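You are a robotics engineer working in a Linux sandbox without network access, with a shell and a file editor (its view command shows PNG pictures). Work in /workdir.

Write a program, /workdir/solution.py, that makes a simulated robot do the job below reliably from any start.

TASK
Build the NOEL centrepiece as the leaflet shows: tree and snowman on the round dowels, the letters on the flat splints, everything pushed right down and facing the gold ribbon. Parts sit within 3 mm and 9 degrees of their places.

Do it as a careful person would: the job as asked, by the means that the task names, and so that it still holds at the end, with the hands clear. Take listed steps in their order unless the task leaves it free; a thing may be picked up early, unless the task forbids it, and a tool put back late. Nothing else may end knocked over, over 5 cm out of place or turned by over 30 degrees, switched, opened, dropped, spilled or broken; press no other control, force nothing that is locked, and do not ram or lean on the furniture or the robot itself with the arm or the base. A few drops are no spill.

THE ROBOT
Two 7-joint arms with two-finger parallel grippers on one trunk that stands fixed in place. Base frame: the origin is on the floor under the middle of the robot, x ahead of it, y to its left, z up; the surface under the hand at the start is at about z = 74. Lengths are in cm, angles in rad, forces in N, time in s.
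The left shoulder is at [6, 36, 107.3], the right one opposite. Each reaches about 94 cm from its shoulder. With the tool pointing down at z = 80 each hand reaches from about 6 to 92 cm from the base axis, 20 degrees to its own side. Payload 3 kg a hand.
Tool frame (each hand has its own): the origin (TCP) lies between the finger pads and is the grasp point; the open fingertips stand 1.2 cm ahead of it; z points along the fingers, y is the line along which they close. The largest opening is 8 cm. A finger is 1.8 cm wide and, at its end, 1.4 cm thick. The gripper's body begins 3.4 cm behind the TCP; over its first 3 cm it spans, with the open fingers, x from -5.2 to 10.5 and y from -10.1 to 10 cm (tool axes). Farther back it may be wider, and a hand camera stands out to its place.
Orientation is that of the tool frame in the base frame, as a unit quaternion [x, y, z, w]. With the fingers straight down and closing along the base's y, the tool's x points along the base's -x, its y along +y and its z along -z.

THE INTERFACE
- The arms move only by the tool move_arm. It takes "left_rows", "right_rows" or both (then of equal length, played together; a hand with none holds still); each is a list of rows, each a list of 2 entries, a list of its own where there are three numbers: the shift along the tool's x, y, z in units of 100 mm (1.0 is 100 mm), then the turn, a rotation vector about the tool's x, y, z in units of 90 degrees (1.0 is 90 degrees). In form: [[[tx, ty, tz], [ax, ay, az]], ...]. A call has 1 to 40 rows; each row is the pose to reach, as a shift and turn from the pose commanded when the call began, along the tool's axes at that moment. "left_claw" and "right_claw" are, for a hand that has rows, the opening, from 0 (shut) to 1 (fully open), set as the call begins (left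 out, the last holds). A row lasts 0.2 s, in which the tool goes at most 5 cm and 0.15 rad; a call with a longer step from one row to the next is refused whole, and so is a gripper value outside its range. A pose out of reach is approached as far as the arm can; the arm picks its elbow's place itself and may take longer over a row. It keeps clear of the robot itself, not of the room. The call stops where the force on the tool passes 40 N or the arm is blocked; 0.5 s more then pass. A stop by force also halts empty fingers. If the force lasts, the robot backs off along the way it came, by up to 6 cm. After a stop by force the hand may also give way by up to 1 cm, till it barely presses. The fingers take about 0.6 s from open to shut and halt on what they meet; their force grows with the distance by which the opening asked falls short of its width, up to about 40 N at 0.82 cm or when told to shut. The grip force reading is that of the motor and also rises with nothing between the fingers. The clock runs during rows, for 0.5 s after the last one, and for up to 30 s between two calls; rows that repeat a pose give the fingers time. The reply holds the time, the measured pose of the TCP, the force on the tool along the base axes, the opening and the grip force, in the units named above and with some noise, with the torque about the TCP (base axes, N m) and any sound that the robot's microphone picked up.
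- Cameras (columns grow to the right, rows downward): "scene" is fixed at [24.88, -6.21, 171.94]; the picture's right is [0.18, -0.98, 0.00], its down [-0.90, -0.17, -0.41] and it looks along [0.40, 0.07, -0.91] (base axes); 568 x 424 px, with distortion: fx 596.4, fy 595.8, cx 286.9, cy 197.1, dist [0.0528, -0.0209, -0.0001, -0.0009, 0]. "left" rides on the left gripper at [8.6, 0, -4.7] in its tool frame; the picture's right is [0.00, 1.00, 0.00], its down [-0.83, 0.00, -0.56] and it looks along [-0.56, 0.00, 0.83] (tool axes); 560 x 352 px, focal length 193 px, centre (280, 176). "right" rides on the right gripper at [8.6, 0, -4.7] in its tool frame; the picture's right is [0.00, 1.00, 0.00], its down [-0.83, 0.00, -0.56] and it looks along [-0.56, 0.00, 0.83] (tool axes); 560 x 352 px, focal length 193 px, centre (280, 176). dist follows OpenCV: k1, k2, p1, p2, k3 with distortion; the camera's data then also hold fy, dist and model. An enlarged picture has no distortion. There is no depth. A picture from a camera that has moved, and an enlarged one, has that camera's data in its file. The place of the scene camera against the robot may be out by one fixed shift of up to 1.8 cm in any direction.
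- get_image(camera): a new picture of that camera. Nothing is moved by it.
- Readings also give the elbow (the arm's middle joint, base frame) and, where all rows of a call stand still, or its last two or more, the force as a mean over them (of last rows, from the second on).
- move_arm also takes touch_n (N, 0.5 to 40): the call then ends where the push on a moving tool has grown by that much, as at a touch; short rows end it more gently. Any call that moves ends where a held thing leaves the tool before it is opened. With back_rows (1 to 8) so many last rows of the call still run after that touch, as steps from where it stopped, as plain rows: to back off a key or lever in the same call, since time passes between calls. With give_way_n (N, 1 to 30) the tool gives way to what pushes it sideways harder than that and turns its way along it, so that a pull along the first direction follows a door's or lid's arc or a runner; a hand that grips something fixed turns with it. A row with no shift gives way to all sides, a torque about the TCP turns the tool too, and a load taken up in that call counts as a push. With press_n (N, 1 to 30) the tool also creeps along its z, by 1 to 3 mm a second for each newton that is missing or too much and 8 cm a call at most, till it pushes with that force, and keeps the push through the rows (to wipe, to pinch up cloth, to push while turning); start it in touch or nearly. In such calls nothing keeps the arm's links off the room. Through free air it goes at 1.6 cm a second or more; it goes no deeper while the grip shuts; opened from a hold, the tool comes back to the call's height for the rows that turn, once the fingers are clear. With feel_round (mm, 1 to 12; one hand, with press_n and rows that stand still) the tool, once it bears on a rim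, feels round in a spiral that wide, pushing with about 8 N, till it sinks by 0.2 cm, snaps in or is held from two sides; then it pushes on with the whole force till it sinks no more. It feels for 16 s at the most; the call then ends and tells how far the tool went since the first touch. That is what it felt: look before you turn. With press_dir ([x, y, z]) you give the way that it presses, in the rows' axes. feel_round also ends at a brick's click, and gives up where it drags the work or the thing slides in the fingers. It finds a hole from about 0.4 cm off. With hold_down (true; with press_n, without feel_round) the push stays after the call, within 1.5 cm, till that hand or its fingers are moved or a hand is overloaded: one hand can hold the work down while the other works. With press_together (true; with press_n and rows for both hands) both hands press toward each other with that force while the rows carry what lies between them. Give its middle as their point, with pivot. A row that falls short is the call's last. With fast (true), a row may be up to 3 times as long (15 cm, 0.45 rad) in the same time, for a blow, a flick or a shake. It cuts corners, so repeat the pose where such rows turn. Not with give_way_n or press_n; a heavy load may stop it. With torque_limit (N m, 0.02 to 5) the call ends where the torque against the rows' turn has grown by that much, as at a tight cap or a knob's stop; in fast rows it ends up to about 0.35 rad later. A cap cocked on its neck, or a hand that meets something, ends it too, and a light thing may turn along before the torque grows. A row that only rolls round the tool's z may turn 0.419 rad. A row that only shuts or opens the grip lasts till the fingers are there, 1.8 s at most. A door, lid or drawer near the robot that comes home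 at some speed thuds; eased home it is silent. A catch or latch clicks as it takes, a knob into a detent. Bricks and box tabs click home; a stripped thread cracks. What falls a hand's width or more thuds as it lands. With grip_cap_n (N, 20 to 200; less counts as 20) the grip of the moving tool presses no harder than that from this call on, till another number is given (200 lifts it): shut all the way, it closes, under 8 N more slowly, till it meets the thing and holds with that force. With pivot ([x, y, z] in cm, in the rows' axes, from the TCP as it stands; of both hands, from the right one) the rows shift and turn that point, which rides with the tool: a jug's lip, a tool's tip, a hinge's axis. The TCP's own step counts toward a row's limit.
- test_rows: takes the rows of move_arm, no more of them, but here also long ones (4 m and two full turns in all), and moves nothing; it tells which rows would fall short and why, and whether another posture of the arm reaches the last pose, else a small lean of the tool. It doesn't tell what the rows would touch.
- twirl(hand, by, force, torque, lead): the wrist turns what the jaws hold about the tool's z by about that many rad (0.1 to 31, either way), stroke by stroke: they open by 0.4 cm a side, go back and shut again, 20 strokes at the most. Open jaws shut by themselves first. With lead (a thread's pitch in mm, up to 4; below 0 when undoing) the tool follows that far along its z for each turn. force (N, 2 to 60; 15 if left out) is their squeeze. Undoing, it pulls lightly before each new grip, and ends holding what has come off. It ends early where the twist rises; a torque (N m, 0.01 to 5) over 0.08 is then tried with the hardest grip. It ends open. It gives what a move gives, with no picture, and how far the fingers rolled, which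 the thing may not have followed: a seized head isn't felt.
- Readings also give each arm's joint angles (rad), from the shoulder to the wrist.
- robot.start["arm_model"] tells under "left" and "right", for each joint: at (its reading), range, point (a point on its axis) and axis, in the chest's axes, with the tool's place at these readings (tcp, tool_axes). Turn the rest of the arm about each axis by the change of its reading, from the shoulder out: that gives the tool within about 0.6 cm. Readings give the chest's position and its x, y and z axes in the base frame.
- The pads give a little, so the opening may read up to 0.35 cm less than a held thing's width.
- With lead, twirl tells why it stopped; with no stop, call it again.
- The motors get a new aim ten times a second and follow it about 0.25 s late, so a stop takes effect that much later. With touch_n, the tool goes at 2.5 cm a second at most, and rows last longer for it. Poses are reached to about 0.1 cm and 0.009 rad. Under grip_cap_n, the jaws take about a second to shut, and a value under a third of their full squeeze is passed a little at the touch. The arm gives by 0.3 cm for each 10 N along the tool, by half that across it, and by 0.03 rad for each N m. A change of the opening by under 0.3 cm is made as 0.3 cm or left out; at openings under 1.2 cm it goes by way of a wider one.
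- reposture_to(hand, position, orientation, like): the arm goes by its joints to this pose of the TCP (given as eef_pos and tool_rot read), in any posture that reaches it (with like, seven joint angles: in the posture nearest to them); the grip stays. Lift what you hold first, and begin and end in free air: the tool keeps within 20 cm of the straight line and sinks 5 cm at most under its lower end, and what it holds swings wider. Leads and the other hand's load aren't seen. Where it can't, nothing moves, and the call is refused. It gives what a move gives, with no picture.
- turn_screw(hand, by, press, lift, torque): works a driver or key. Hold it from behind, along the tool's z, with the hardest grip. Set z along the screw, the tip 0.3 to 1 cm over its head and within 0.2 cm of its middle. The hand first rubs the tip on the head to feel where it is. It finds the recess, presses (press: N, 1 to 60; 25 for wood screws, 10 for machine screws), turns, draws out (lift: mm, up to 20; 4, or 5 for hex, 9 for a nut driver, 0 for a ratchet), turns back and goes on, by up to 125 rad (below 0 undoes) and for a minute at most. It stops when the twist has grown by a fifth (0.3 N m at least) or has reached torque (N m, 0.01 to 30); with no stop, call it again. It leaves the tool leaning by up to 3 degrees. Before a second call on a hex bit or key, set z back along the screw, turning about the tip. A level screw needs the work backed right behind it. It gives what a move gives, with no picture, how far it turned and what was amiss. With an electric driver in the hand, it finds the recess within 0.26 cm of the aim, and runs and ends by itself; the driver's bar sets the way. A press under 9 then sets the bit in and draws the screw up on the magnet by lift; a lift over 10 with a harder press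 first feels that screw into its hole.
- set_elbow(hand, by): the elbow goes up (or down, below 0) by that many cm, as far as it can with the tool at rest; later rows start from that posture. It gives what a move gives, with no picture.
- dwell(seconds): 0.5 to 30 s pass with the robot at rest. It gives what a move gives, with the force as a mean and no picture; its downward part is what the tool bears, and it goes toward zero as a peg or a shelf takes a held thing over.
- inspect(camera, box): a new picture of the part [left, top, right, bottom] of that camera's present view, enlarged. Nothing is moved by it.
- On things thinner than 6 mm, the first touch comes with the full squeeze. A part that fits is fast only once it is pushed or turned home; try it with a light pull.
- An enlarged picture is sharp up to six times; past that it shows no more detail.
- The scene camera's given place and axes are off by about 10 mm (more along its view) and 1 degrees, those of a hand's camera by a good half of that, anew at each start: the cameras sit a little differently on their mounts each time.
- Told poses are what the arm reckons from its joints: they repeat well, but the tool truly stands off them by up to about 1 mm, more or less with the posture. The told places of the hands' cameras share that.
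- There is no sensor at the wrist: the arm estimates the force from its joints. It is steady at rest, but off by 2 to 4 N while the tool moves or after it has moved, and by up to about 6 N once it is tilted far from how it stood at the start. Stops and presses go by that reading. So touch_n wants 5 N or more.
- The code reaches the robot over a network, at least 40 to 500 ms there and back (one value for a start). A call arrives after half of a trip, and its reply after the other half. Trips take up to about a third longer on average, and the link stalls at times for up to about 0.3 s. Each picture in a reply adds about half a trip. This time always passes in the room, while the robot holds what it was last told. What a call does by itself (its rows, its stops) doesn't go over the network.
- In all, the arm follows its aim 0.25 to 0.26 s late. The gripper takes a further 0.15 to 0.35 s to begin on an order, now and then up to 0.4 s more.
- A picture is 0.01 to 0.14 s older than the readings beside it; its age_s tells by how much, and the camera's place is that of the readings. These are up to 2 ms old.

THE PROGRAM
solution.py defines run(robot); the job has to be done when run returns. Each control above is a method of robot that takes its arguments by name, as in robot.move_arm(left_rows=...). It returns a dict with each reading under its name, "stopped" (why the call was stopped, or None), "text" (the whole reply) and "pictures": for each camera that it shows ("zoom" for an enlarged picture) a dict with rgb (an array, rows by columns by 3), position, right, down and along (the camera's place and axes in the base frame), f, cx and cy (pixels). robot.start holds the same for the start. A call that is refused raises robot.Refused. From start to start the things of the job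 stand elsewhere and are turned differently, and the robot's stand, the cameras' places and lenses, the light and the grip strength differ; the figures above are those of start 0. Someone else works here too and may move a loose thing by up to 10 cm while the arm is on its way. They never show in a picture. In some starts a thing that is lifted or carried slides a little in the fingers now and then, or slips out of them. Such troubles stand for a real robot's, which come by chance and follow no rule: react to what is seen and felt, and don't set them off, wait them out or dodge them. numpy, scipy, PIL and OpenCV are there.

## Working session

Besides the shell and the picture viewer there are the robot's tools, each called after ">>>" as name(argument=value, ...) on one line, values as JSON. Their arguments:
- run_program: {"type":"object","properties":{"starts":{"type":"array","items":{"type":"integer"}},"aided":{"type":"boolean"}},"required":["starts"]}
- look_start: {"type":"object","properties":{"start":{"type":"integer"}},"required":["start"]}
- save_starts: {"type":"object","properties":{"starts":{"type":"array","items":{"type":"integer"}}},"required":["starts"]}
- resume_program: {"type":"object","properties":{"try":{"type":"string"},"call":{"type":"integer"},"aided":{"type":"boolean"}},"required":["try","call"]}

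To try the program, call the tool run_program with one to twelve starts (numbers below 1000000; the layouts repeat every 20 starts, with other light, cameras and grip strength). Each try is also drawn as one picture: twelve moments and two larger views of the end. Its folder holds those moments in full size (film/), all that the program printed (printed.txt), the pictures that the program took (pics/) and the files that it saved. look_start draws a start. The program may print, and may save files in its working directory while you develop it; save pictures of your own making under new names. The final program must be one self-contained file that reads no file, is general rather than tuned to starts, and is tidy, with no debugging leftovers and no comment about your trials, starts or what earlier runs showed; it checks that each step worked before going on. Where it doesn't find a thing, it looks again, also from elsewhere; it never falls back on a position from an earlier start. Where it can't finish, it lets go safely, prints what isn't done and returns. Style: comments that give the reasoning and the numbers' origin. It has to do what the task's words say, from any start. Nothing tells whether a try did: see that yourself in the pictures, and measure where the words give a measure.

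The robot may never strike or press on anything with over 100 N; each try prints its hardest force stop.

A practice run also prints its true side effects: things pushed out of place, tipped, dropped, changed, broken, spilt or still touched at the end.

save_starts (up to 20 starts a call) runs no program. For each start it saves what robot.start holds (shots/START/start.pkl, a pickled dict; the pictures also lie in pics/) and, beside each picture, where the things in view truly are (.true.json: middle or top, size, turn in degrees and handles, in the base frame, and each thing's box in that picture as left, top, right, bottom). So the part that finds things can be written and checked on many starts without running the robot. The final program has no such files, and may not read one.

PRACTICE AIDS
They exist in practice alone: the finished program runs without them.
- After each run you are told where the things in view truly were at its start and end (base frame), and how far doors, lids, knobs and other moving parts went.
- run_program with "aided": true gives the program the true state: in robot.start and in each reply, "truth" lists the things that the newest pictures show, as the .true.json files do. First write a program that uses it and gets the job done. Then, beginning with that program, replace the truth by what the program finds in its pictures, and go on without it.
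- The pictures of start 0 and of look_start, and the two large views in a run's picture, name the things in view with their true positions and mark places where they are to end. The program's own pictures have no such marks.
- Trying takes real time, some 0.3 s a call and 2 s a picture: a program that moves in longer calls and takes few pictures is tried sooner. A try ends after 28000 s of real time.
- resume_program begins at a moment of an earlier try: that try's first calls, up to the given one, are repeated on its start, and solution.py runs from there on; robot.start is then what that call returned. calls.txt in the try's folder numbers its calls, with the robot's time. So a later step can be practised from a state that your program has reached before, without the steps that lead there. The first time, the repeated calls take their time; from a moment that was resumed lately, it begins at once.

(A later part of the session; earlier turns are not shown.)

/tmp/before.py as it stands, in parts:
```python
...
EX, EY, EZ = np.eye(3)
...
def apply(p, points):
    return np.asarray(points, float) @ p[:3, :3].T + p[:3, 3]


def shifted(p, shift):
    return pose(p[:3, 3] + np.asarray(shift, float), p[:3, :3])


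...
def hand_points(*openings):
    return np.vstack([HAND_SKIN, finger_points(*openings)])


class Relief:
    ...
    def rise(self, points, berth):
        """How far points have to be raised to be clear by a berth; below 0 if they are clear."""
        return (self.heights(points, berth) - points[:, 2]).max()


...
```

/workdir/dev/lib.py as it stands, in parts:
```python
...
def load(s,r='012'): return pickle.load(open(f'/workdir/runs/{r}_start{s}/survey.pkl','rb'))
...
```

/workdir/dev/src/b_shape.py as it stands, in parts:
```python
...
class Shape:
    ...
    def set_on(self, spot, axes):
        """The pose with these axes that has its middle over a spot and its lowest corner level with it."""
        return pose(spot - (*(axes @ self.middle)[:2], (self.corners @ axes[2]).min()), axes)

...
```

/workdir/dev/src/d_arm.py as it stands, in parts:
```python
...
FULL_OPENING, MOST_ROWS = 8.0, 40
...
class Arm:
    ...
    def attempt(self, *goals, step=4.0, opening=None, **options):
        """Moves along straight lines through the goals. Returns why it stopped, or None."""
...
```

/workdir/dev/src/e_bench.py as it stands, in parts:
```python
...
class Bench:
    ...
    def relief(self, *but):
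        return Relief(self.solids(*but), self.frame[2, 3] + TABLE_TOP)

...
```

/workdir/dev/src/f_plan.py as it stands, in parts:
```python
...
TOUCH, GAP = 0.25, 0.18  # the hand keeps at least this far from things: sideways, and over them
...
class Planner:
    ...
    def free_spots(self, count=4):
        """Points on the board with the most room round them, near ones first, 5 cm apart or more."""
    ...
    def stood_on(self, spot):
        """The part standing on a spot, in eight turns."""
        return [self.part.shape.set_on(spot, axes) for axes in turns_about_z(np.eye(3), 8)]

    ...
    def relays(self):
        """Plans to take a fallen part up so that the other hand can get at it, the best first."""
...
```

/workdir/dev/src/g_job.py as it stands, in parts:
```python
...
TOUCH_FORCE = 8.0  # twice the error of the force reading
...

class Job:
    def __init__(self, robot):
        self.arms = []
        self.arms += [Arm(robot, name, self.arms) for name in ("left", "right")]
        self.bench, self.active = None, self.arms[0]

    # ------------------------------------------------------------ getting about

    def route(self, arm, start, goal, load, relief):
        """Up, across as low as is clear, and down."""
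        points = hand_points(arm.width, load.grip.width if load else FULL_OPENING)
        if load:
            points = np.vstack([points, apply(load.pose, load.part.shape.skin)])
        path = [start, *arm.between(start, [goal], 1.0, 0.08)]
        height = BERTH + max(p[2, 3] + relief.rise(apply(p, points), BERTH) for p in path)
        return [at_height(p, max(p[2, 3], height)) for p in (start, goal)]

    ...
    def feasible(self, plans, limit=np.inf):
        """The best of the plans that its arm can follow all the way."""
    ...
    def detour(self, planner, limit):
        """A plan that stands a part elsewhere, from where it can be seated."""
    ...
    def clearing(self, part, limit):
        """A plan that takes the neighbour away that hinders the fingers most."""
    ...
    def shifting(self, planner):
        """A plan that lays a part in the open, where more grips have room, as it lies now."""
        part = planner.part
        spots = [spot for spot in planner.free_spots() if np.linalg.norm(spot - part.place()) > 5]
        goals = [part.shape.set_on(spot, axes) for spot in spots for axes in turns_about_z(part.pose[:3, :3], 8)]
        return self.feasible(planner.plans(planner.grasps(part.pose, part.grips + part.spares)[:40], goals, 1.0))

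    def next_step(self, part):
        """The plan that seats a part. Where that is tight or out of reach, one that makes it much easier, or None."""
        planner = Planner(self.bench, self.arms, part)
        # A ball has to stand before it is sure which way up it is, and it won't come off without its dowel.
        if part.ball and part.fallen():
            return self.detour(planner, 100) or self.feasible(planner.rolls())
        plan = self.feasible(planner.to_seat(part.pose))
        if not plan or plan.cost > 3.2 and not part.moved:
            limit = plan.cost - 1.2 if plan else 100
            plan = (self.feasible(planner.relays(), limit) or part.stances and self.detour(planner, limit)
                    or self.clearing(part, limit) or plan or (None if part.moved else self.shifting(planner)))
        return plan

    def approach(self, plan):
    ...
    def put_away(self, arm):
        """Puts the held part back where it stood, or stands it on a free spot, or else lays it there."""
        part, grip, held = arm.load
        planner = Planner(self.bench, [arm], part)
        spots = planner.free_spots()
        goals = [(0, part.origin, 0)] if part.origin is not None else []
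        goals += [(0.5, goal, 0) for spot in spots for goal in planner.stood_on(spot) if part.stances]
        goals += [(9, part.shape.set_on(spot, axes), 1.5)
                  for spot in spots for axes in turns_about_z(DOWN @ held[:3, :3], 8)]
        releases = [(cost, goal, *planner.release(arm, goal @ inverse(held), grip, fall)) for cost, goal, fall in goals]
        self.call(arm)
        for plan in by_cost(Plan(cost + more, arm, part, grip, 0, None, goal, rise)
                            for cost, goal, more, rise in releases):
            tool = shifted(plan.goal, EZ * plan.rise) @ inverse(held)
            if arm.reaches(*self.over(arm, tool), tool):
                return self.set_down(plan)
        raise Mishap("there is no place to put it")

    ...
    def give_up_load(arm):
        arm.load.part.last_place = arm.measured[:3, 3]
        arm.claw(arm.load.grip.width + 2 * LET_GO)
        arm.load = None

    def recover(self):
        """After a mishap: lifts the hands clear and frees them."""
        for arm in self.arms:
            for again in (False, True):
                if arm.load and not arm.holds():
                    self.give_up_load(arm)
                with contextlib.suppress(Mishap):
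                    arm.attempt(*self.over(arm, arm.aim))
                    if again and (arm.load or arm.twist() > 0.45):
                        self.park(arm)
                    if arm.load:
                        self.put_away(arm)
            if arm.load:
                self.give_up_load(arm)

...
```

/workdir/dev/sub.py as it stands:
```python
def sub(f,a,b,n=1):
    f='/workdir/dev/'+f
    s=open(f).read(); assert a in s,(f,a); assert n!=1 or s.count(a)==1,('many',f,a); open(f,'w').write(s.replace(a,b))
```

```bash
cd /workdir/dev; cat > e.py <<'E'
from sub import sub
sub('src/g_job.py','''        points = hand_points(arm.width, load.grip.width if load else FULL_OPENING)
        if load:
            points = np.vstack([points, apply(load.pose, load.part.shape.skin)])
        path = [start,''','''        points = bulk(arm, load)
        path = [start,''')
sub('src/g_job.py','''class Job:
''','''def bulk(arm, load):
    """Points all over a hand and its load, in the tool frame."""
    if not load:
        return hand_points(arm.width, FULL_OPENING)
    return np.vstack([hand_points(arm.width, load.grip.width), apply(load.pose, load.part.shape.skin)])


class Job:
''')
sub('src/g_job.py','''        spots = planner.free_spots()
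        goals = [(0, part.origin, 0)] if part.origin is not None else []
        goals += [(0.5, goal, 0) for spot in spots for goal in planner.stood_on(spot) if part.stances]
''','''        spots = planner.free_spots(16)  # after a hand-over, the nearest ones may be out of this arm's reach
        # Each goal has its cost, and how far the part may fall. In a pitched grip a finger meets the board first.
        goals = [(0, part.origin, 0)] if part.origin is not None else []
        goals += [(cost + 0.1 * k, goal, fall) for k, spot in enumerate(spots) for goal in planner.stood_on(spot)
                  for cost, fall in ((0.5, 0), (4, 0.5)) if part.stances]
''')
sub('src/g_job.py','''        goals += [(9, part.shape.set_on(spot, axes), 1.5)
                  for spot in spots for axes''','''        goals += [(9 + 0.1 * k, part.shape.set_on(spot, axes), 1.5)
                  for k, spot in enumerate(spots) for axes''')
sub('src/g_job.py','''            if arm.load:
                self.give_up_load(arm)

''','''            if arm.load:  # there is no proper place for it: let go as low as there is room
                room = -self.bench.relief().rise(apply(arm.aim, bulk(arm, arm.load)), 1.0) - GAP
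                with contextlib.suppress(Mishap):
                    arm.attempt(shifted(arm.aim, EZ * -max(room, 0)), step=1.5, touch_n=TOUCH_FORCE)
                self.give_up_load(arm)

''')
sub('src/g_job.py','''        if not plan or plan.cost > 3.2 and not part.moved:
            limit = plan.cost - 1.2 if plan else 100
            plan = (self.feasible(planner.relays(), limit) or part.stances and self.detour(planner, limit)
                    or self.clearing(part, limit) or plan or (None if part.moved else self.shifting(planner)))
        return plan
''','''        if plan and (plan.cost < 3.2 or part.moved):
            return plan
        most = plan.cost - 1.2 if plan else 100
        for limit in sorted({min(most, 5), most}):  # an easy way of any kind goes before a tight one
            better = (self.feasible(planner.relays(), limit) or part.stances and self.detour(planner, limit)
                      or self.clearing(part, limit))
            if better:
                return better
        return plan or (None if part.moved else self.shifting(planner))
''')
E
python3 e.py; ./build.sh hook_log.py; ./lg.sh 064_start138 | sed -n '/BUILD 3 /,/BUILD 4 /p' | head -20;  ./lg.sh 064_start142 | sed -n '/BUILD 11 /,/BUILD 12 /p';  ./lg.sh 064_start137 | sed -n '/BUILD 14 /,/BUILD 15 /p' | head -30; grep -h "planned in" ../runs/06[2-4]*/log.txt | wc -l; grep -h "PICK.*cost \([4-9]\|[1-9][0-9]\)\." ../runs/0[56]*/log.txt | cut -c1-130 | tail -30
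```

```text
262 == BUILD 3 the large tier
263 PICK the large tier left cost 0.93 w 4.6 open 6.0 at [0. 0. 1.2] from [45.2 23.1 75.8] yaw -29 to [48.3 2.2 79.6] yaw -90 lean [0. -0.] rise 2.31
270 refit the large tier False [29] sc 0.01 d [0.04 -0.09 0.01] r [0. -0. 0.] n1
270 MISHAP pick it has moved
270 MISHAP pick it has moved
270 MISHAP step it has moved
300 find: missing [] found [('the large tier', [53.7, 24.2, 75.8], 0)] cpu 3
312 study the large tier (array([53.7, 24.2, 75.9]), 'up', array([0., 0., 1.]), 'yaw -90') [31] sc 0.96 d [0.03 0.01 0.06] r [-0. 0.1 1. ] n1
313 PICK the large tier left cost 1.00 w 4.6 open 6.0 at [0. 0. 1.2] from [53.7 24.2 75.9] yaw -30 to [48.3 2.2 79.6] yaw -90 lean [0. -0.] rise 2.31
326 close 3.80 True 3.85 3.3
327 hand w 3.85 N 3.3 rel [-0.06 0.03 -0.03] [0.8 0.1 -0.7] [34] sc 0.92 n 1 z 76.49
330 hand w 3.85 N 3.6 rel [-0.07 0.03 -0.02] [0.9 0.1 -0.5] [35] sc 0.90 n 1 z 79.43
339 sight [0.2 0.02 0.02] [36] sc 0.98 d [0.05 -0.02 -0.01] r [0. 0.5 -0.1] n1
342 hand w 3.85 N 3.0 rel [-0.09 0.03 -0.01] [0.9 0.1 -0.4] [37] sc 0.89 n 1 z 92.03
344 hand w 3.85 N 3.5 rel [-0.09 0.03 -0.01] [0.8 0. -0.5] [38] sc 0.88 n 1 z 89.10
348 hand w 3.84 N 3.4 rel [-0.08 0.02 -0.02] [0.2 -0.3 -0.5] [39] sc 0.85 n 3 z 87.49
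348 sink 0.55 True foot [0.01 -0.03 0.11]
352 let go w 4.35 0.0
367 examine the large tier (array([0.12, 0.1 , 0.09]), 'yaw -152.4 tilt 0.1') [40] sc 0.85 seen 62
367 == BUILD 4 the small tier
796 == BUILD 11 the N's splint
799 PICK the N's splint left cost 1.33 w 0.3 open 1.7 at [0. 0. 3.] from [39.3 16.7 76.4] yaw -90 to [42.2 0.6 75.5] yaw -90 lean [-24. 0.] rise 0.48
809 close 0.00 True 0.21 35.2
810 hand w 0.21 N 35.2 rel [-0.02 0. -0.06] [0. 0. 0.] [110] sc 0.00 n 1 z 78.12
811 STOP row 6 (left hand): the held thing left the tool [] [39.32, 16.75, 80.94] [-0.5, 0.3, -1.2]
814 MISHAP pick stopped in row 6 (left hand): the held thing left the tool; the commanded pose is now the measured one
814 MISHAP pick stopped in row 6 (left hand): the held thing left the tool; the commanded pose is now the measured one
814 MISHAP step stopped in row 6 (left hand): the held thing left the tool; the commanded pose is now the measured one
852 find: missing [] found [("the N's splint", [39.3, 16.6, 76.4], 2)] cpu 0
864 study the N's splint (array([39.3, 16.6, 76.5]), 'up', array([0., -0., 1.]), 'yaw -1') [112] sc 0.94 d [0.03 0.01 0.03] r [0.5 -1.7 -1.5] n1
865 PICK the N's splint left cost 1.73 w 0.3 open 1.7 at [0. 0. 3.] from [39.3 16.6 76.5] yaw -91 to [42.2 0.6 75.5] yaw -90 lean [-24. 0.] rise 0.48
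875 close 0.00 True 0.21 34.9
876 hand w 0.21 N 34.9 rel [-0.01 0. 0.01] [0. 0. 0.] [115] sc 0.00 n 1 z 78.14
879 hand w 0.21 N 35.0 rel [0.03 0.04 0.03] [0. 0.4 0.2] [116] sc 0.99 n 1 z 81.15
888 sight [0.12 0.06 0. ]
891 hand w 0.21 N 35.4 rel [0.02 0.04 0.03] [-0. 0.3 0.1] [117] sc 0.97 n 1 z 86.63
893 hand w 0.21 N 35.1 rel [0.03 0.03 0.03] [-0.1 0.3 0.2] [118] sc 0.98 n 1 z 82.18
897 hand w 0.21 N 35.2 rel [-0.01 0. 0.01] [0. 0. 0.] [119] sc 0.95 n 1 z 80.45
897 sink 0.55 True foot [-0. -0.07 0.07]
900 hand w 0.21 N 34.6 rel [-0.01 0. 0.01] [0. 0. 0.] [120] sc 0.00 n 1 z 79.36
900 sink 1.0 True foot [-0.03 -0.08 0.1 ]
900 let go w 0.21 34.6
917 examine the N's splint (array([0.11, -0.01, 0.02]), 'yaw -1.2 tilt 0.8') [121] sc 0.93 seen 11
917 == BUILD 12 the E's splint
1009 == BUILD 14 the N
1012 untwist left [-0.12 -0.63 -0.29 2.26 -0.17 1.5 -0.34]
1014 PICK the N right cost 0.56 w 2.0 open 3.4 at [0. 0. 5.6] from [46.8 -34.7 77.8] yaw 30 to [46.6 -32.7 74.8] yaw -45 lean [0. -0.] rise 0.00
1030 close 1.85 True 1.99 7.1
1031 hand w 1.99 N 7.1 rel [0.01 0.03 0. ] [0.1 0.1 -0.1] [139] sc 0.98 n 1 z 80.72
1034 hand w 1.99 N 7.3 rel [0.02 0.03 0. ] [0.1 0.1 -0.1] [140] sc 0.98 n 1 z 83.72
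1039 hand w 1.99 N 7.3 rel [0.05 0.03 -0.01] [0.1 0.1 -0.1] [141] sc 0.99 n 1 z 82.23
1041 let go w 1.99 7.0
1059 study the N (array([47.8, -33.9, 78. ]), 'up', array([0., 0., 1.]), 'yaw 45') [142] sc 0.96 d [-0.05 0.05 0.07] r [0.1 0.1 -0.1] n5
1060 PICK the N right cost 1.51 w 2.0 open 3.4 at [0. 0. 5.6] from [47.8 -33.9 78. ] yaw 135 to [42.1 10.7 77.6] yaw 90 lean [-24. -0.] rise 0.00
1076 close 1.85 True 1.9 1.7
1077 hand w 1.9 N 1.7 rel [-0.12 0.02 0. ] [0.1 -0.1 -0. ] [145] sc 0.99 n 1 z 80.74
1082 hand w 1.88 N 0.1 n 0 z 83.73
1082 MISHAP in_hand it is not in the hand
1082 MISHAP pick it is not in the hand
1082 MISHAP pick it is not in the hand
1082 MISHAP step it is not in the hand
1120 find: missing [] found [('the N', [46.9, -33.2, 77.9], 0)] cpu 15
1132 study the N (array([46.9, -33.2, 78. ]), 'up', array([0., 0., 1.]), 'yaw 45') [147] sc 0.96 d [0.02 -0. 0.07] r [0.1 0.1 0.1] n5
1133 PICK the N right cost 1.91 w 2.0 open 3.4 at [0. 0. 5.6] from [46.9 -33.2 78. ] yaw 135 to [42.1 10.7 77.6] yaw 90 lean [-24. -0.] rise 0.00
1142 STOP row 2 (right hand): the held thing left the tool [] [45.59, -31.99, 80.69] [-1.5, -0.3, -2.6]
1150 close 1.85 True 1.85 2.5
1151 hand w 1.85 N 2.5 rel [0. 0.03 0.07] [0. 0.2 -0.1] [150] sc 0.99 n 1 z 80.75
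1154 hand w 1.99 N 8.3 rel [-0.01 0.03 0.12] [-0.1 0. -0.1] [151] sc 0.98 n 1 z 83.72
1156 STOP row 5 (right hand): the held thing left the tool [] [43.89, -22.16, 89.38] [-1.7, -1.1, -2.4]
1164 sight [0.01 0.04 0.04] [152] sc 0.76 d [-0.16 0.13 0.08] r [-0. -0. 0.] n1
1167 hand w 1.99 N 8.2 rel [-0.11 0.03 0.26] [0. -0.3 -0. ] [153] sc 0.98 n 1 z 97.28
1169 hand w 1.99 N 7.5 rel [-0.11 0.03 0.26] [-0. -0.3 -0.1] [154] sc 0.98 n 1 z 86.15
1173 hand w 1.99 N 7.8 rel [-0.11 0.03 0.26] [-0. -0.3 -0.1] [155] sc 0.99 n 3 z 84.35
1173 sink 0.55 True foot [0.02 0.04 0.01]
5
 421   439 PICK the star left cost 6.33 w 1.0 open 2.4 at [ 0.  -0.7  3.4] from [71.2 27.4 76. ] yaw 58 to [53.4 12.2 85.6] yaw -9
 482   610 PICK the star left cost 6.33 w 1.0 open 2.4 at [ 0.  -0.7  3.4] from [71.3 27.3 76.1] yaw 58 to [53.4 12.1 85.7] yaw -9
 866  1107 PICK the head right cost 8.27 w 3.9 open 5.3 at [-0.  -0.   1.8] from [ 69.7 -33.5  77.1] yaw -65 to [ 75.1 -37.2  75.3
1168  1527 PICK the head right cost 10.53 w 3.9 open 5.3 at [-0.  -0.   1.8] from [ 72.3 -35.6  77.1] yaw 135 to [ 67.8 -36.4  75.
1213  1582 PICK the head right cost 8.32 w 3.9 open 5.3 at [-0.  -0.   1.8] from [ 67.8 -35.   77.1] yaw -92 to [ 69.8 -36.8  75.3
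1660  2178 PICK the head right cost 10.30 w 3.9 open 5.3 at [-0.   0.   1.8] from [ 69.2 -35.3  77. ] yaw 136 to [ 70.1 -37.5  75.
1733  2262 PICK the head right cost 7.10 w 3.9 open 5.3 at [-0.   0.   1.8] from [ 70.8 -36.2  77. ] yaw 122 to [ 71.1 -36.9  75.3
 868  1369 PICK the head right cost 8.04 w 3.9 open 5.3 at [-0.   0.   1.8] from [ 57.4 -32.9  76.5] yaw -175 to [ 55.6 -24.2  75.
 936  1478 PICK the head right cost 24.16 w 3.9 open 4.7 at [ 0.2 -0.3  1.6] from [ 54.7 -23.1  76.6] yaw -154 to [ 54.  -34.6  76
 986  1576 PICK the head right cost 10.70 w 3.9 open 5.3 at [-0.   0.   1.8] from [ 54.6 -33.   76.7] yaw 173 to [ 56.4 -33.3  75.
1029  1636 PICK the head right cost 6.34 w 3.9 open 5.3 at [-0.   0.   1.8] from [ 55.1 -32.8  77.1] yaw 180 to [ 54.1 -28.3  75.3
1198  1895 PICK the body left cost 11.11 w 5.0 open 6.4 at [-0.  -0.   2.2] from [ 56.6 -11.7  77.3] yaw -133 to [53.4 -1.4 76.3] 
1268  1996 PICK the body left cost 10.87 w 5.0 open 6.4 at [-0.  -0.   2.2] from [55.5  0.5 77.3] yaw -131 to [53.4  4.6 76.3] yaw
1344  2107 PICK the body right cost 10.77 w 5.0 open 6.4 at [-0.  -0.   2.2] from [55.5  6.6 77.2] yaw 134 to [ 52.9 -10.   76.3] 
1393  2187 PICK the body right cost 6.57 w 5.0 open 6.4 at [-0.  -0.   2.2] from [ 54.9 -10.   77.3] yaw -0 to [ 52.9 -17.   75.5]
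1603  2490 PICK the head right cost 29.30 w 3.9 open 5.3 at [ 0.1 -0.1  1.4] from [ 55.  -28.1  76.5] yaw 173 to [ 54.5 -34.1  78.
 911  1204 PICK the head right cost 31.98 w 3.9 open 5.3 at [0.1 0.1 1.4] from [ 56.8 -25.   76.5] yaw -86 to [ 61.  -15.5  78.1] 
 963  1288 PICK the head right cost 8.17 w 3.9 open 5.3 at [-0.   0.   1.8] from [ 59.9 -14.9  76.8] yaw 53 to [ 58.2 -20.   75.4]
1062  1409 PICK the head right cost 7.88 w 3.9 open 5.3 at [-0.   0.   1.8] from [ 55.2 -28.7  77.3] yaw 20 to [ 58.5 -18.9  75.4]
1239  1643 PICK the body right cost 13.83 w 5.0 open 6.4 at [-0.  -0.   2.2] from [ 59.9 -24.6  77.3] yaw 116 to [ 53.3 -30.6  77.
1285  1706 PICK the body right cost 7.84 w 5.0 open 6.4 at [-0.  -0.   2.2] from [ 54.8 -29.   77.3] yaw 62 to [ 58.9 -27.   75.5]
1371  1818 PICK the body right cost 13.78 w 5.0 open 6.4 at [-0.  -0.   2.2] from [ 55.6 -29.   77.3] yaw 92 to [ 54.3 -30.6  77.3
1416  1883 PICK the body right cost 7.38 w 5.0 open 6.4 at [-0.  -0.   2.2] from [ 55.7 -29.1  77.3] yaw 64 to [59.9 -6.6 75.5] ya
1510  2024 PICK the body right cost 19.22 w 5.0 open 6.4 at [0.3 0.  2. ] from [59.9 -8.  77.2] yaw 134 to [58.4 -9.4 78.3] yaw 45
1604  2172 PICK the body right cost 18.41 w 5.0 open 6.4 at [-0.  -0.   2.2] from [59.8 -8.1 77.2] yaw 135 to [58.4 -9.4 78.3] yaw
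1698  2314 PICK the body right cost 18.42 w 5.0 open 6.4 at [-0.  -0.   2.2] from [60.  -8.  77.2] yaw 134 to [58.4 -9.4 78.3] yaw
 174   197 PICK the head right cost 7.64 w 3.9 open 5.3 at [-0.   0.   1.8] from [ 67.5 -35.   76.1] yaw 24 to [ 54.5 -33.4  75.3]
 420   472 PICK the star left cost 6.33 w 1.0 open 2.4 at [ 0.  -0.7  3.4] from [71.3 27.2 76.1] yaw 58 to [53.4 12.1 85.6] yaw -9
 671   986 PICK the snowman's dowel left cost 4.05 w 0.6 open 2.0 at [0.  0.  8.8] from [50.4 -4.  76.7] yaw -102 to [43.3 -7.2 75
 860  1039 PICK the head left cost 10.34 w 3.9 open 5.3 at [ 0.5 -0.5  2.2] from [ 55.9 -22.5  76.7] yaw -166 to [ 52.6 -25.4  74.
```

```bash
cd /workdir; ls; ls dev; ls runs | tail -12; wc -l solution.py
```

```text
__pycache__
dev
pics
runs
shots
solution.py
start0
base0.py
base1.py
build.sh
cal0.py
check.py
drop.txt
e.py
evaldrag.py
evalfind.py
evalfit.py
evalfix.py
evalmem.py
evalplan.py
evalpush.py
evalrefit.py
evalrelay.py
evalsearch.py
evalsq.py
evalstep.py
evaltwin.py
exp1.py
exp2.py
exp3.py
exp4.py
exp5.py
exp_base.py
hook_ball.py
hook_drop.py
hook_exp.py
hook_exp2.py
hook_expa.py
hook_flip.py
hook_foam.py
hook_hatgrip.py
hook_let.py
hook_log.py
hook_meet.py
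hook_snow.py
hook_survey.py
hook_t.py
hook_tip.py
lg.sh
lib.py
log.txt
mont.py
resume.txt
shapefit.py
src
src_ctx10a
src_ctx11a
src_ctx12a
src_ctx13a
src_ctx14a
src_ctx15a
src_ctx16a
src_ctx17_before
src_ctx17a
src_ctx18a
src_ctx4
src_ctx5
src_ctx6
src_ctx7a
src_ctx8a
src_ctx9a
stat_ball.py
stat_ball2.py
stat_creep.py
stat_dowel.py
stat_drop.py
stat_exam.py
stat_expa.py
stat_force.py
stat_grip.py
stat_hat.py
stat_ins.py
stat_jolt.py
stat_jump.py
stat_let.py
stat_seen.py
stat_sink.py
stat_sink1.py
stat_splint.py
stat_splint2.py
stat_stick.py
sub.py
t.py
t1.py
t2.py
t_strokes.py
063_start133
063_start134
063_start135
063_start136
064_start137
064_start138
064_start139
064_start140
064_start141
064_start142
064_start143
064_start144
2556 solution.py
```

```bash
cd /workdir; dev/build.sh hook_log.py 2>&1 | tail -3; cat dev/build.sh; cat dev/resume.txt dev/drop.txt; python3 -m py_compile solution.py && echo ok; wc -l solution.py; df -h /workdir | tail -1; free -m
```

```text
#!/bin/bash
# build.sh [hook.py ...]: concatenates the sources (and dev hooks) into solution.py
cd /workdir/dev
python3 - "$@" <<'PY'
import sys,glob
parts=[open(f).read().strip('\n') for f in sorted(glob.glob('src/*.py'))+sys.argv[1:]]
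open('/workdir/solution.py','w').write('\n\n\n'.join(parts)+'\n')
PY
python3 -m py_compile /workdir/solution.py
/workdir/runs/058_start111/state_08.pkl 8 59.4 -25.1 76.6
65: +0 +1 +2 +3 +4 +5 +6 +7 +8 +9 +10 +11 +12 +13 14 15 16 17
66: +0 +1 +2 +3 +4 +5 +6 +7 +8 +9 +10 +11 +12 +13 14 15 16 17
67: +0 +1 +2 +3 +4 +5 +6 +7 +8 +9 +10 +11 +12 +13 14 15 16 17
68: +0 +1 +2 +3 +4 +5 +6 +7 +8 9 +10 +11 +12 +13 +14 15 16 17
69: +0 2 3 4 5 6
70: +0 +1 +2 +3 +4 +5 +6 7 8 9 10
71: 0 1 +2 +3 +4 +5 +6 7 8 11 12
72: +0 +1 +2 3 +4 +5 6 +7 8 9 +10 +11 +12 13
ok
2556 solution.py
/dev/vda        252G   32G   50G  39% /
               total        used        free      shared  buff/cache   available
Mem:            3984         462        2841          13         976        3522
Swap:              0           0           0
```

```bash
cd /workdir; cat dev/hook_log.py
```

```text
# ---- dev hook: logging
import pickle, time, os, traceback
np.set_printoptions(precision=2,suppress=True,linewidth=200)
LOG=open('log.txt','w'); ST=dict(t=0,calls=0,n=0,truth=[]); FITS=[]; RT={}
def log(*a): print('%4d %5.0f'%(ST['calls'],ST['t']),*a,file=LOG,flush=True)
class Spy:
    def __init__(s,r): s.r=r; s.start=r.start; s.Refused=r.Refused
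    def __getattr__(s,k):
        f=getattr(s.r,k)
        def g(**kw):
            ST['calls']+=1
            t0=time.time(); r=f(**kw); e=RT.setdefault(k,[0,0]); e[0]+=1; e[1]+=time.time()-t0
            ST['t']=r.get('time_s',ST['t'])
            if r.get('truth'): ST['truth']=r['truth']
            if k=='move_arm':
                n='left' if 'left_rows' in kw else 'right'
                tail=[l for l in r['text'].split('\n') if 'heard' in l or 'sound' in l]
                if r['stopped'] or tail: log('   STOP',(r['stopped'] or '').split(';')[0][11:],tail,r[n+'_eef_pos'],r[n+'_contact_force'])
            if k=='test_rows' and 'short' in r['text']: log('   test',r['text'][:5],r['text'].split('(',1)[-1][:110])
            return r
        return g
def draw(shape,placed,view,others=(),warp=np.eye(4)):
    img=np.ascontiguousarray(np.uint8(np.clip(view.rgb,0,255)))
    index,crease,points,pixels,normals=outline(shape,warp@placed,view,[*others,*in_the_way(view,shape)])
    if len(index)<2: return img
    off,sure=find_edges(view,pixels,normals,shape.paints[index],crease,0.08*np.median(view.scale(points)))
    for p,s in zip(pixels,sure):
        cv2.circle(img,tuple(int(round(x)) for x in p*16),24,(0,255,255) if s>0.5 else (255,0,255),-1,cv2.LINE_AA,4)
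    return img
_bfit=Bench.fit
def bfit(self,thing,guess,views,**o):
    r=_bfit(self,thing,guess,views,**o); del FITS[:-150]; FITS.append((thing,guess,views,o,r,self.solids(thing,self.leaflet)[1:])); return r
Bench.fit=bfit
def dump(tag,thing):
    F=[f for f in FITS if f[0] is thing]
    if not F: return ''
    thing,guess,views,o,(X,sc,seen),others=max(F,key=lambda f:f[4][1]); ST['n']+=1
    name='%03d_%s_%s'%(ST['n'],tag,thing.name[4:].replace("'s ",'_').replace(' ','_'))
    os.makedirs('ov',exist_ok=True)
    if views: cv2.imwrite('ov/'+name+'.jpg',np.hstack([draw(thing.shape,X,v,others,squashed(v,o.get('squash',(1,))[0])) for v in views[:2]])[...,::-1])
    pickle.dump(dict(guess=guess,X=X,o=o,thing=thing.name,others=[(t.name,t.pose) for t in JOB[0].bench.things if t.pose is not None and t is not thing],frame=JOB[0].bench.frame,
        views=[dict(tool=v.tool,camera=v.camera,f=v.f,middle=v.middle,jpg=cv2.imencode('.png',np.uint8(np.clip(v.rgb,0,255)))[1],opening=v.opening,gains=v.gains,load=v.load and (v.load.part.name,v.load.pose)) for v in views]),open('ov/'+name+'.pkl','wb'))
    d=apply(X,thing.shape.middle)-apply(guess,thing.shape.middle)
    return '[%d] sc %.2f seen %.0f d %s r %s n%d'%(ST['n'],sc,seen,d,np.degrees(rotvec_of(X@inverse(guess))).round(1),len(F))
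def wrapm(cls,name,after=None,before=None):
    f=getattr(cls,name)
    def g(self,*a,**k):
        if before: before(self,*a,**k)
        try: r=f(self,*a,**k)
        except Mishap as e:
            if after: after(self,'MISHAP',*a,**k)
            log('  MISHAP',name,e); raise
        if after: after(self,r,*a,**k)
        return r
    setattr(cls,name,g)
def pl(s,r,poses,**o):
    if r and 'short' in r: log('   play',r,'miss %.2f %.3f'%gap(poses[-1],s.measured),'trim',s.trim[:3,3])
wrapm(Arm,'play',pl)
def clear(*a,**k): FITS.clear()
def say(p):
    g=p.grip.tool; y,l=yaw_and_lean(p.goal@g); y0,l0=yaw_and_lean(p.start@g)
    return f"{p.part.name} {p.arm.name} cost {p.cost:.2f} w {p.grip.width:.1f} open {p.opening:.1f} at {(g[:3,3]+.3*g[:3,2]).round(1)} from {p.part.place().round(1)} yaw {np.degrees(y0):.0f} to {p.goal[:3,3].round(1)} yaw {np.degrees(y):.0f} lean {np.degrees(l[:2]).round()} rise {p.rise:.2f}"
def ih(s,r,arm,*a):
    if not isinstance(r,str): LAST['held']=r
    rel='' if isinstance(r,str) else 'rel %s %s'%(((r@arm.load.grip.tool)@pose(EZ*.3))[:3,3]-EZ*.3,np.degrees(rotvec_of(r@arm.load.grip.tool)).round(1))
    log('   hand w',arm.width,'N',arm.squeeze,rel,dump('hand',arm.load.part).split(' d ')[0],'n',len(FITS),'z %.2f'%arm.measured[2,3],'F',arm.force)
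wrapm(Job,'in_hand',ih,clear)
wrapm(Job,'sight',lambda s,r,arm,part,h: log('   sight',r if isinstance(r,str) else r-apply(s.bench.frame,part.seat+EZ*part.depth),dump('peg',part.peg) if part.peg else ''),clear)
wrapm(Job,'examine',lambda s,r,part: log('  examine',part.name,'' if part.pose is None else (apply(inverse(s.bench.frame),part.place())-part.seat-part.shape.middle,'yaw %.1f tilt %.1f'%(np.degrees(yaw_of(part.pose)),np.degrees(tilt_of(part.pose)))),dump('exam',part).split(' d ')[0]),clear)
wrapm(Job,'pick',None,lambda s,p: log('PICK',say(p),'q',p.arm.joints))
LAST={}
wrapm(Job,'sink',lambda s,r,arm,e,t,w,l: log('   sink',w,r,'' if isinstance(r,str) else 'foot %s'%((arm.measured@LAST['held']-e)[:3,3])))
wrapm(Job,'adjust',None,lambda s,p: log('ADJUST',say(p)))
wrapm(Job,'let_go',None,lambda s,arm,pl: log('   let go w',arm.width,arm.squeeze,'F',arm.force,'foot',(arm.measured@LAST.get('held',np.eye(4))-pl)[:3,3]))
wrapm(Arm,'close',lambda s,r,o,w: log('   close %.2f'%o,r,s.width,s.squeeze))
wrapm(Arm,'untwist',lambda s,r,g: log('   untwist',s.name,s.joints))
wrapm(Job,'next_step',lambda s,r,p: time.process_time()-LAST['c']>8 and log('   planned in %.0f'%(time.process_time()-LAST['c'])),lambda s,p: LAST.update(c=time.process_time()))
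wrapm(Job,'pick'); wrapm(Job,'insert'); wrapm(Job,'set_down')
wrapm(Job,'calibrate',lambda s,r,arm,p: log('calib',arm.name,r if r is None or isinstance(r,str) else r[:3,3]))
wrapm(Job,'put_away',None,lambda s,a: log('PUT AWAY'))
def rf(s,r,thing,views,close=True):
    if close or not r: log('   refit',thing.name,r,dump('refit',thing))
wrapm(Bench,'refit',rf,clear)
def fnd(s,r,views):
    log('find: missing',[t.name for t in s.things if t.pose is None],'found',[(t.name,t.place().round(1).tolist(),round(np.degrees(tilt_of(t.pose)))) for t in ST['miss'] if t.pose is not None] if len(ST['miss'])<6 else '','cpu %.0f'%(time.process_time()-ST['c']))
    if len(ST['miss'])<6 or any(t.pose is None for t in s.things):
        ST['n']+=1; os.makedirs('ov',exist_ok=True)
        pickle.dump(dict(missing=[t.name for t in ST['miss']],poses=[t.pose for t in s.things],done=[p.done for p in s.parts],frame=s.frame,views=[dict(tool=v.tool,camera=v.camera,f=v.f,middle=v.middle,jpg=cv2.imencode('.jpg',np.uint8(np.clip(v.rgb,0,255)),[1,97])[1],opening=v.opening,gains=v.gains,load=None) for v in views]),open('ov/%03d_find.pkl'%ST['n'],'wb'))
    FITS.clear()
def fnd0(s,views): ST['miss']=[t for t in s.things if t.pose is None]; ST['c']=time.process_time()
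wrapm(Bench,'find',fnd,fnd0)
def checkpoint(s,part):
    if part.steps>1: return
    pickle.dump(dict(frame=s.bench.frame,poses=[t.pose for t in s.bench.things],done=[p.done for p in s.bench.parts],arms=[(a.mount,a.gains,a.trim,a.aim) for a in s.arms],call=ST['calls']),open('state_%02d.pkl'%s.bench.parts.index(part),'wb'))
    log('== BUILD',s.bench.parts.index(part),part.name)
wrapm(Job,'step',None,checkpoint)
wrapm(Job,'study',lambda s,r,part: log('  study',part.name,'' if part.pose is None else (part.place().round(1),'up',part.pose[:3,2],'yaw %.0f'%np.degrees(yaw_of(part.pose))),dump('study',part)),clear)
def pres(s,r,g):
    if not isinstance(r,str): log('PRESENT',say(r[0]._replace(start=r[0].goal)),'giver z',g.measured[:3,2],'taker z',r[1][:3,2],'q',g.joints)
wrapm(Job,'present',pres); wrapm(Job,'hand_over'); wrapm(Job,'withdraw',None,lambda s,a: log('   withdraw',a.name,[(b.width,b.squeeze,b.force) for b in s.arms]))
wrapm(Job,'drag',lambda s,r,p: log('   dragged to',s.active.measured[:3,3],'F',s.active.force),lambda s,p: log('DRAG',p.name,p.place()))
JOB=[]
def run(robot):
    job=Job(Spy(robot)); JOB.append(job); t0=time.time()
    if robot.start['time_s']>1:
        words=open('/workdir/dev/resume.txt').read().split(); S=pickle.load(open(words[0],'rb'))
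        ST['calls']=S['call']
        def prepare():
            job.bench=Bench(S['frame'])
            for t,p in zip(job.bench.things,S['poses']): t.pose=p
            for t,d in zip(job.bench.parts,S['done']): t.done=d
            for a,v in zip(job.arms,S['arms']): a.mount,a.gains,a.trim,a.aim=v; a.read(robot.start)
            if words[1:]:
                p=job.bench.parts[int(words[1])]; p.pose=None; p.last_place=np.array(words[2:5],float); p.steps=1
                for a in job.arms: a.aim=a.measured
                globals().get('DROPPED',set()).add(int(words[1]))
        job.prepare=prepare
    job.work()
    import resource; log('END cpu %.0f real %.0f MB %d'%(time.process_time(),time.time()-t0,resource.getrusage(0).ru_maxrss//1024),{k:(v[0],round(v[1])) for k,v in RT.items()})
```

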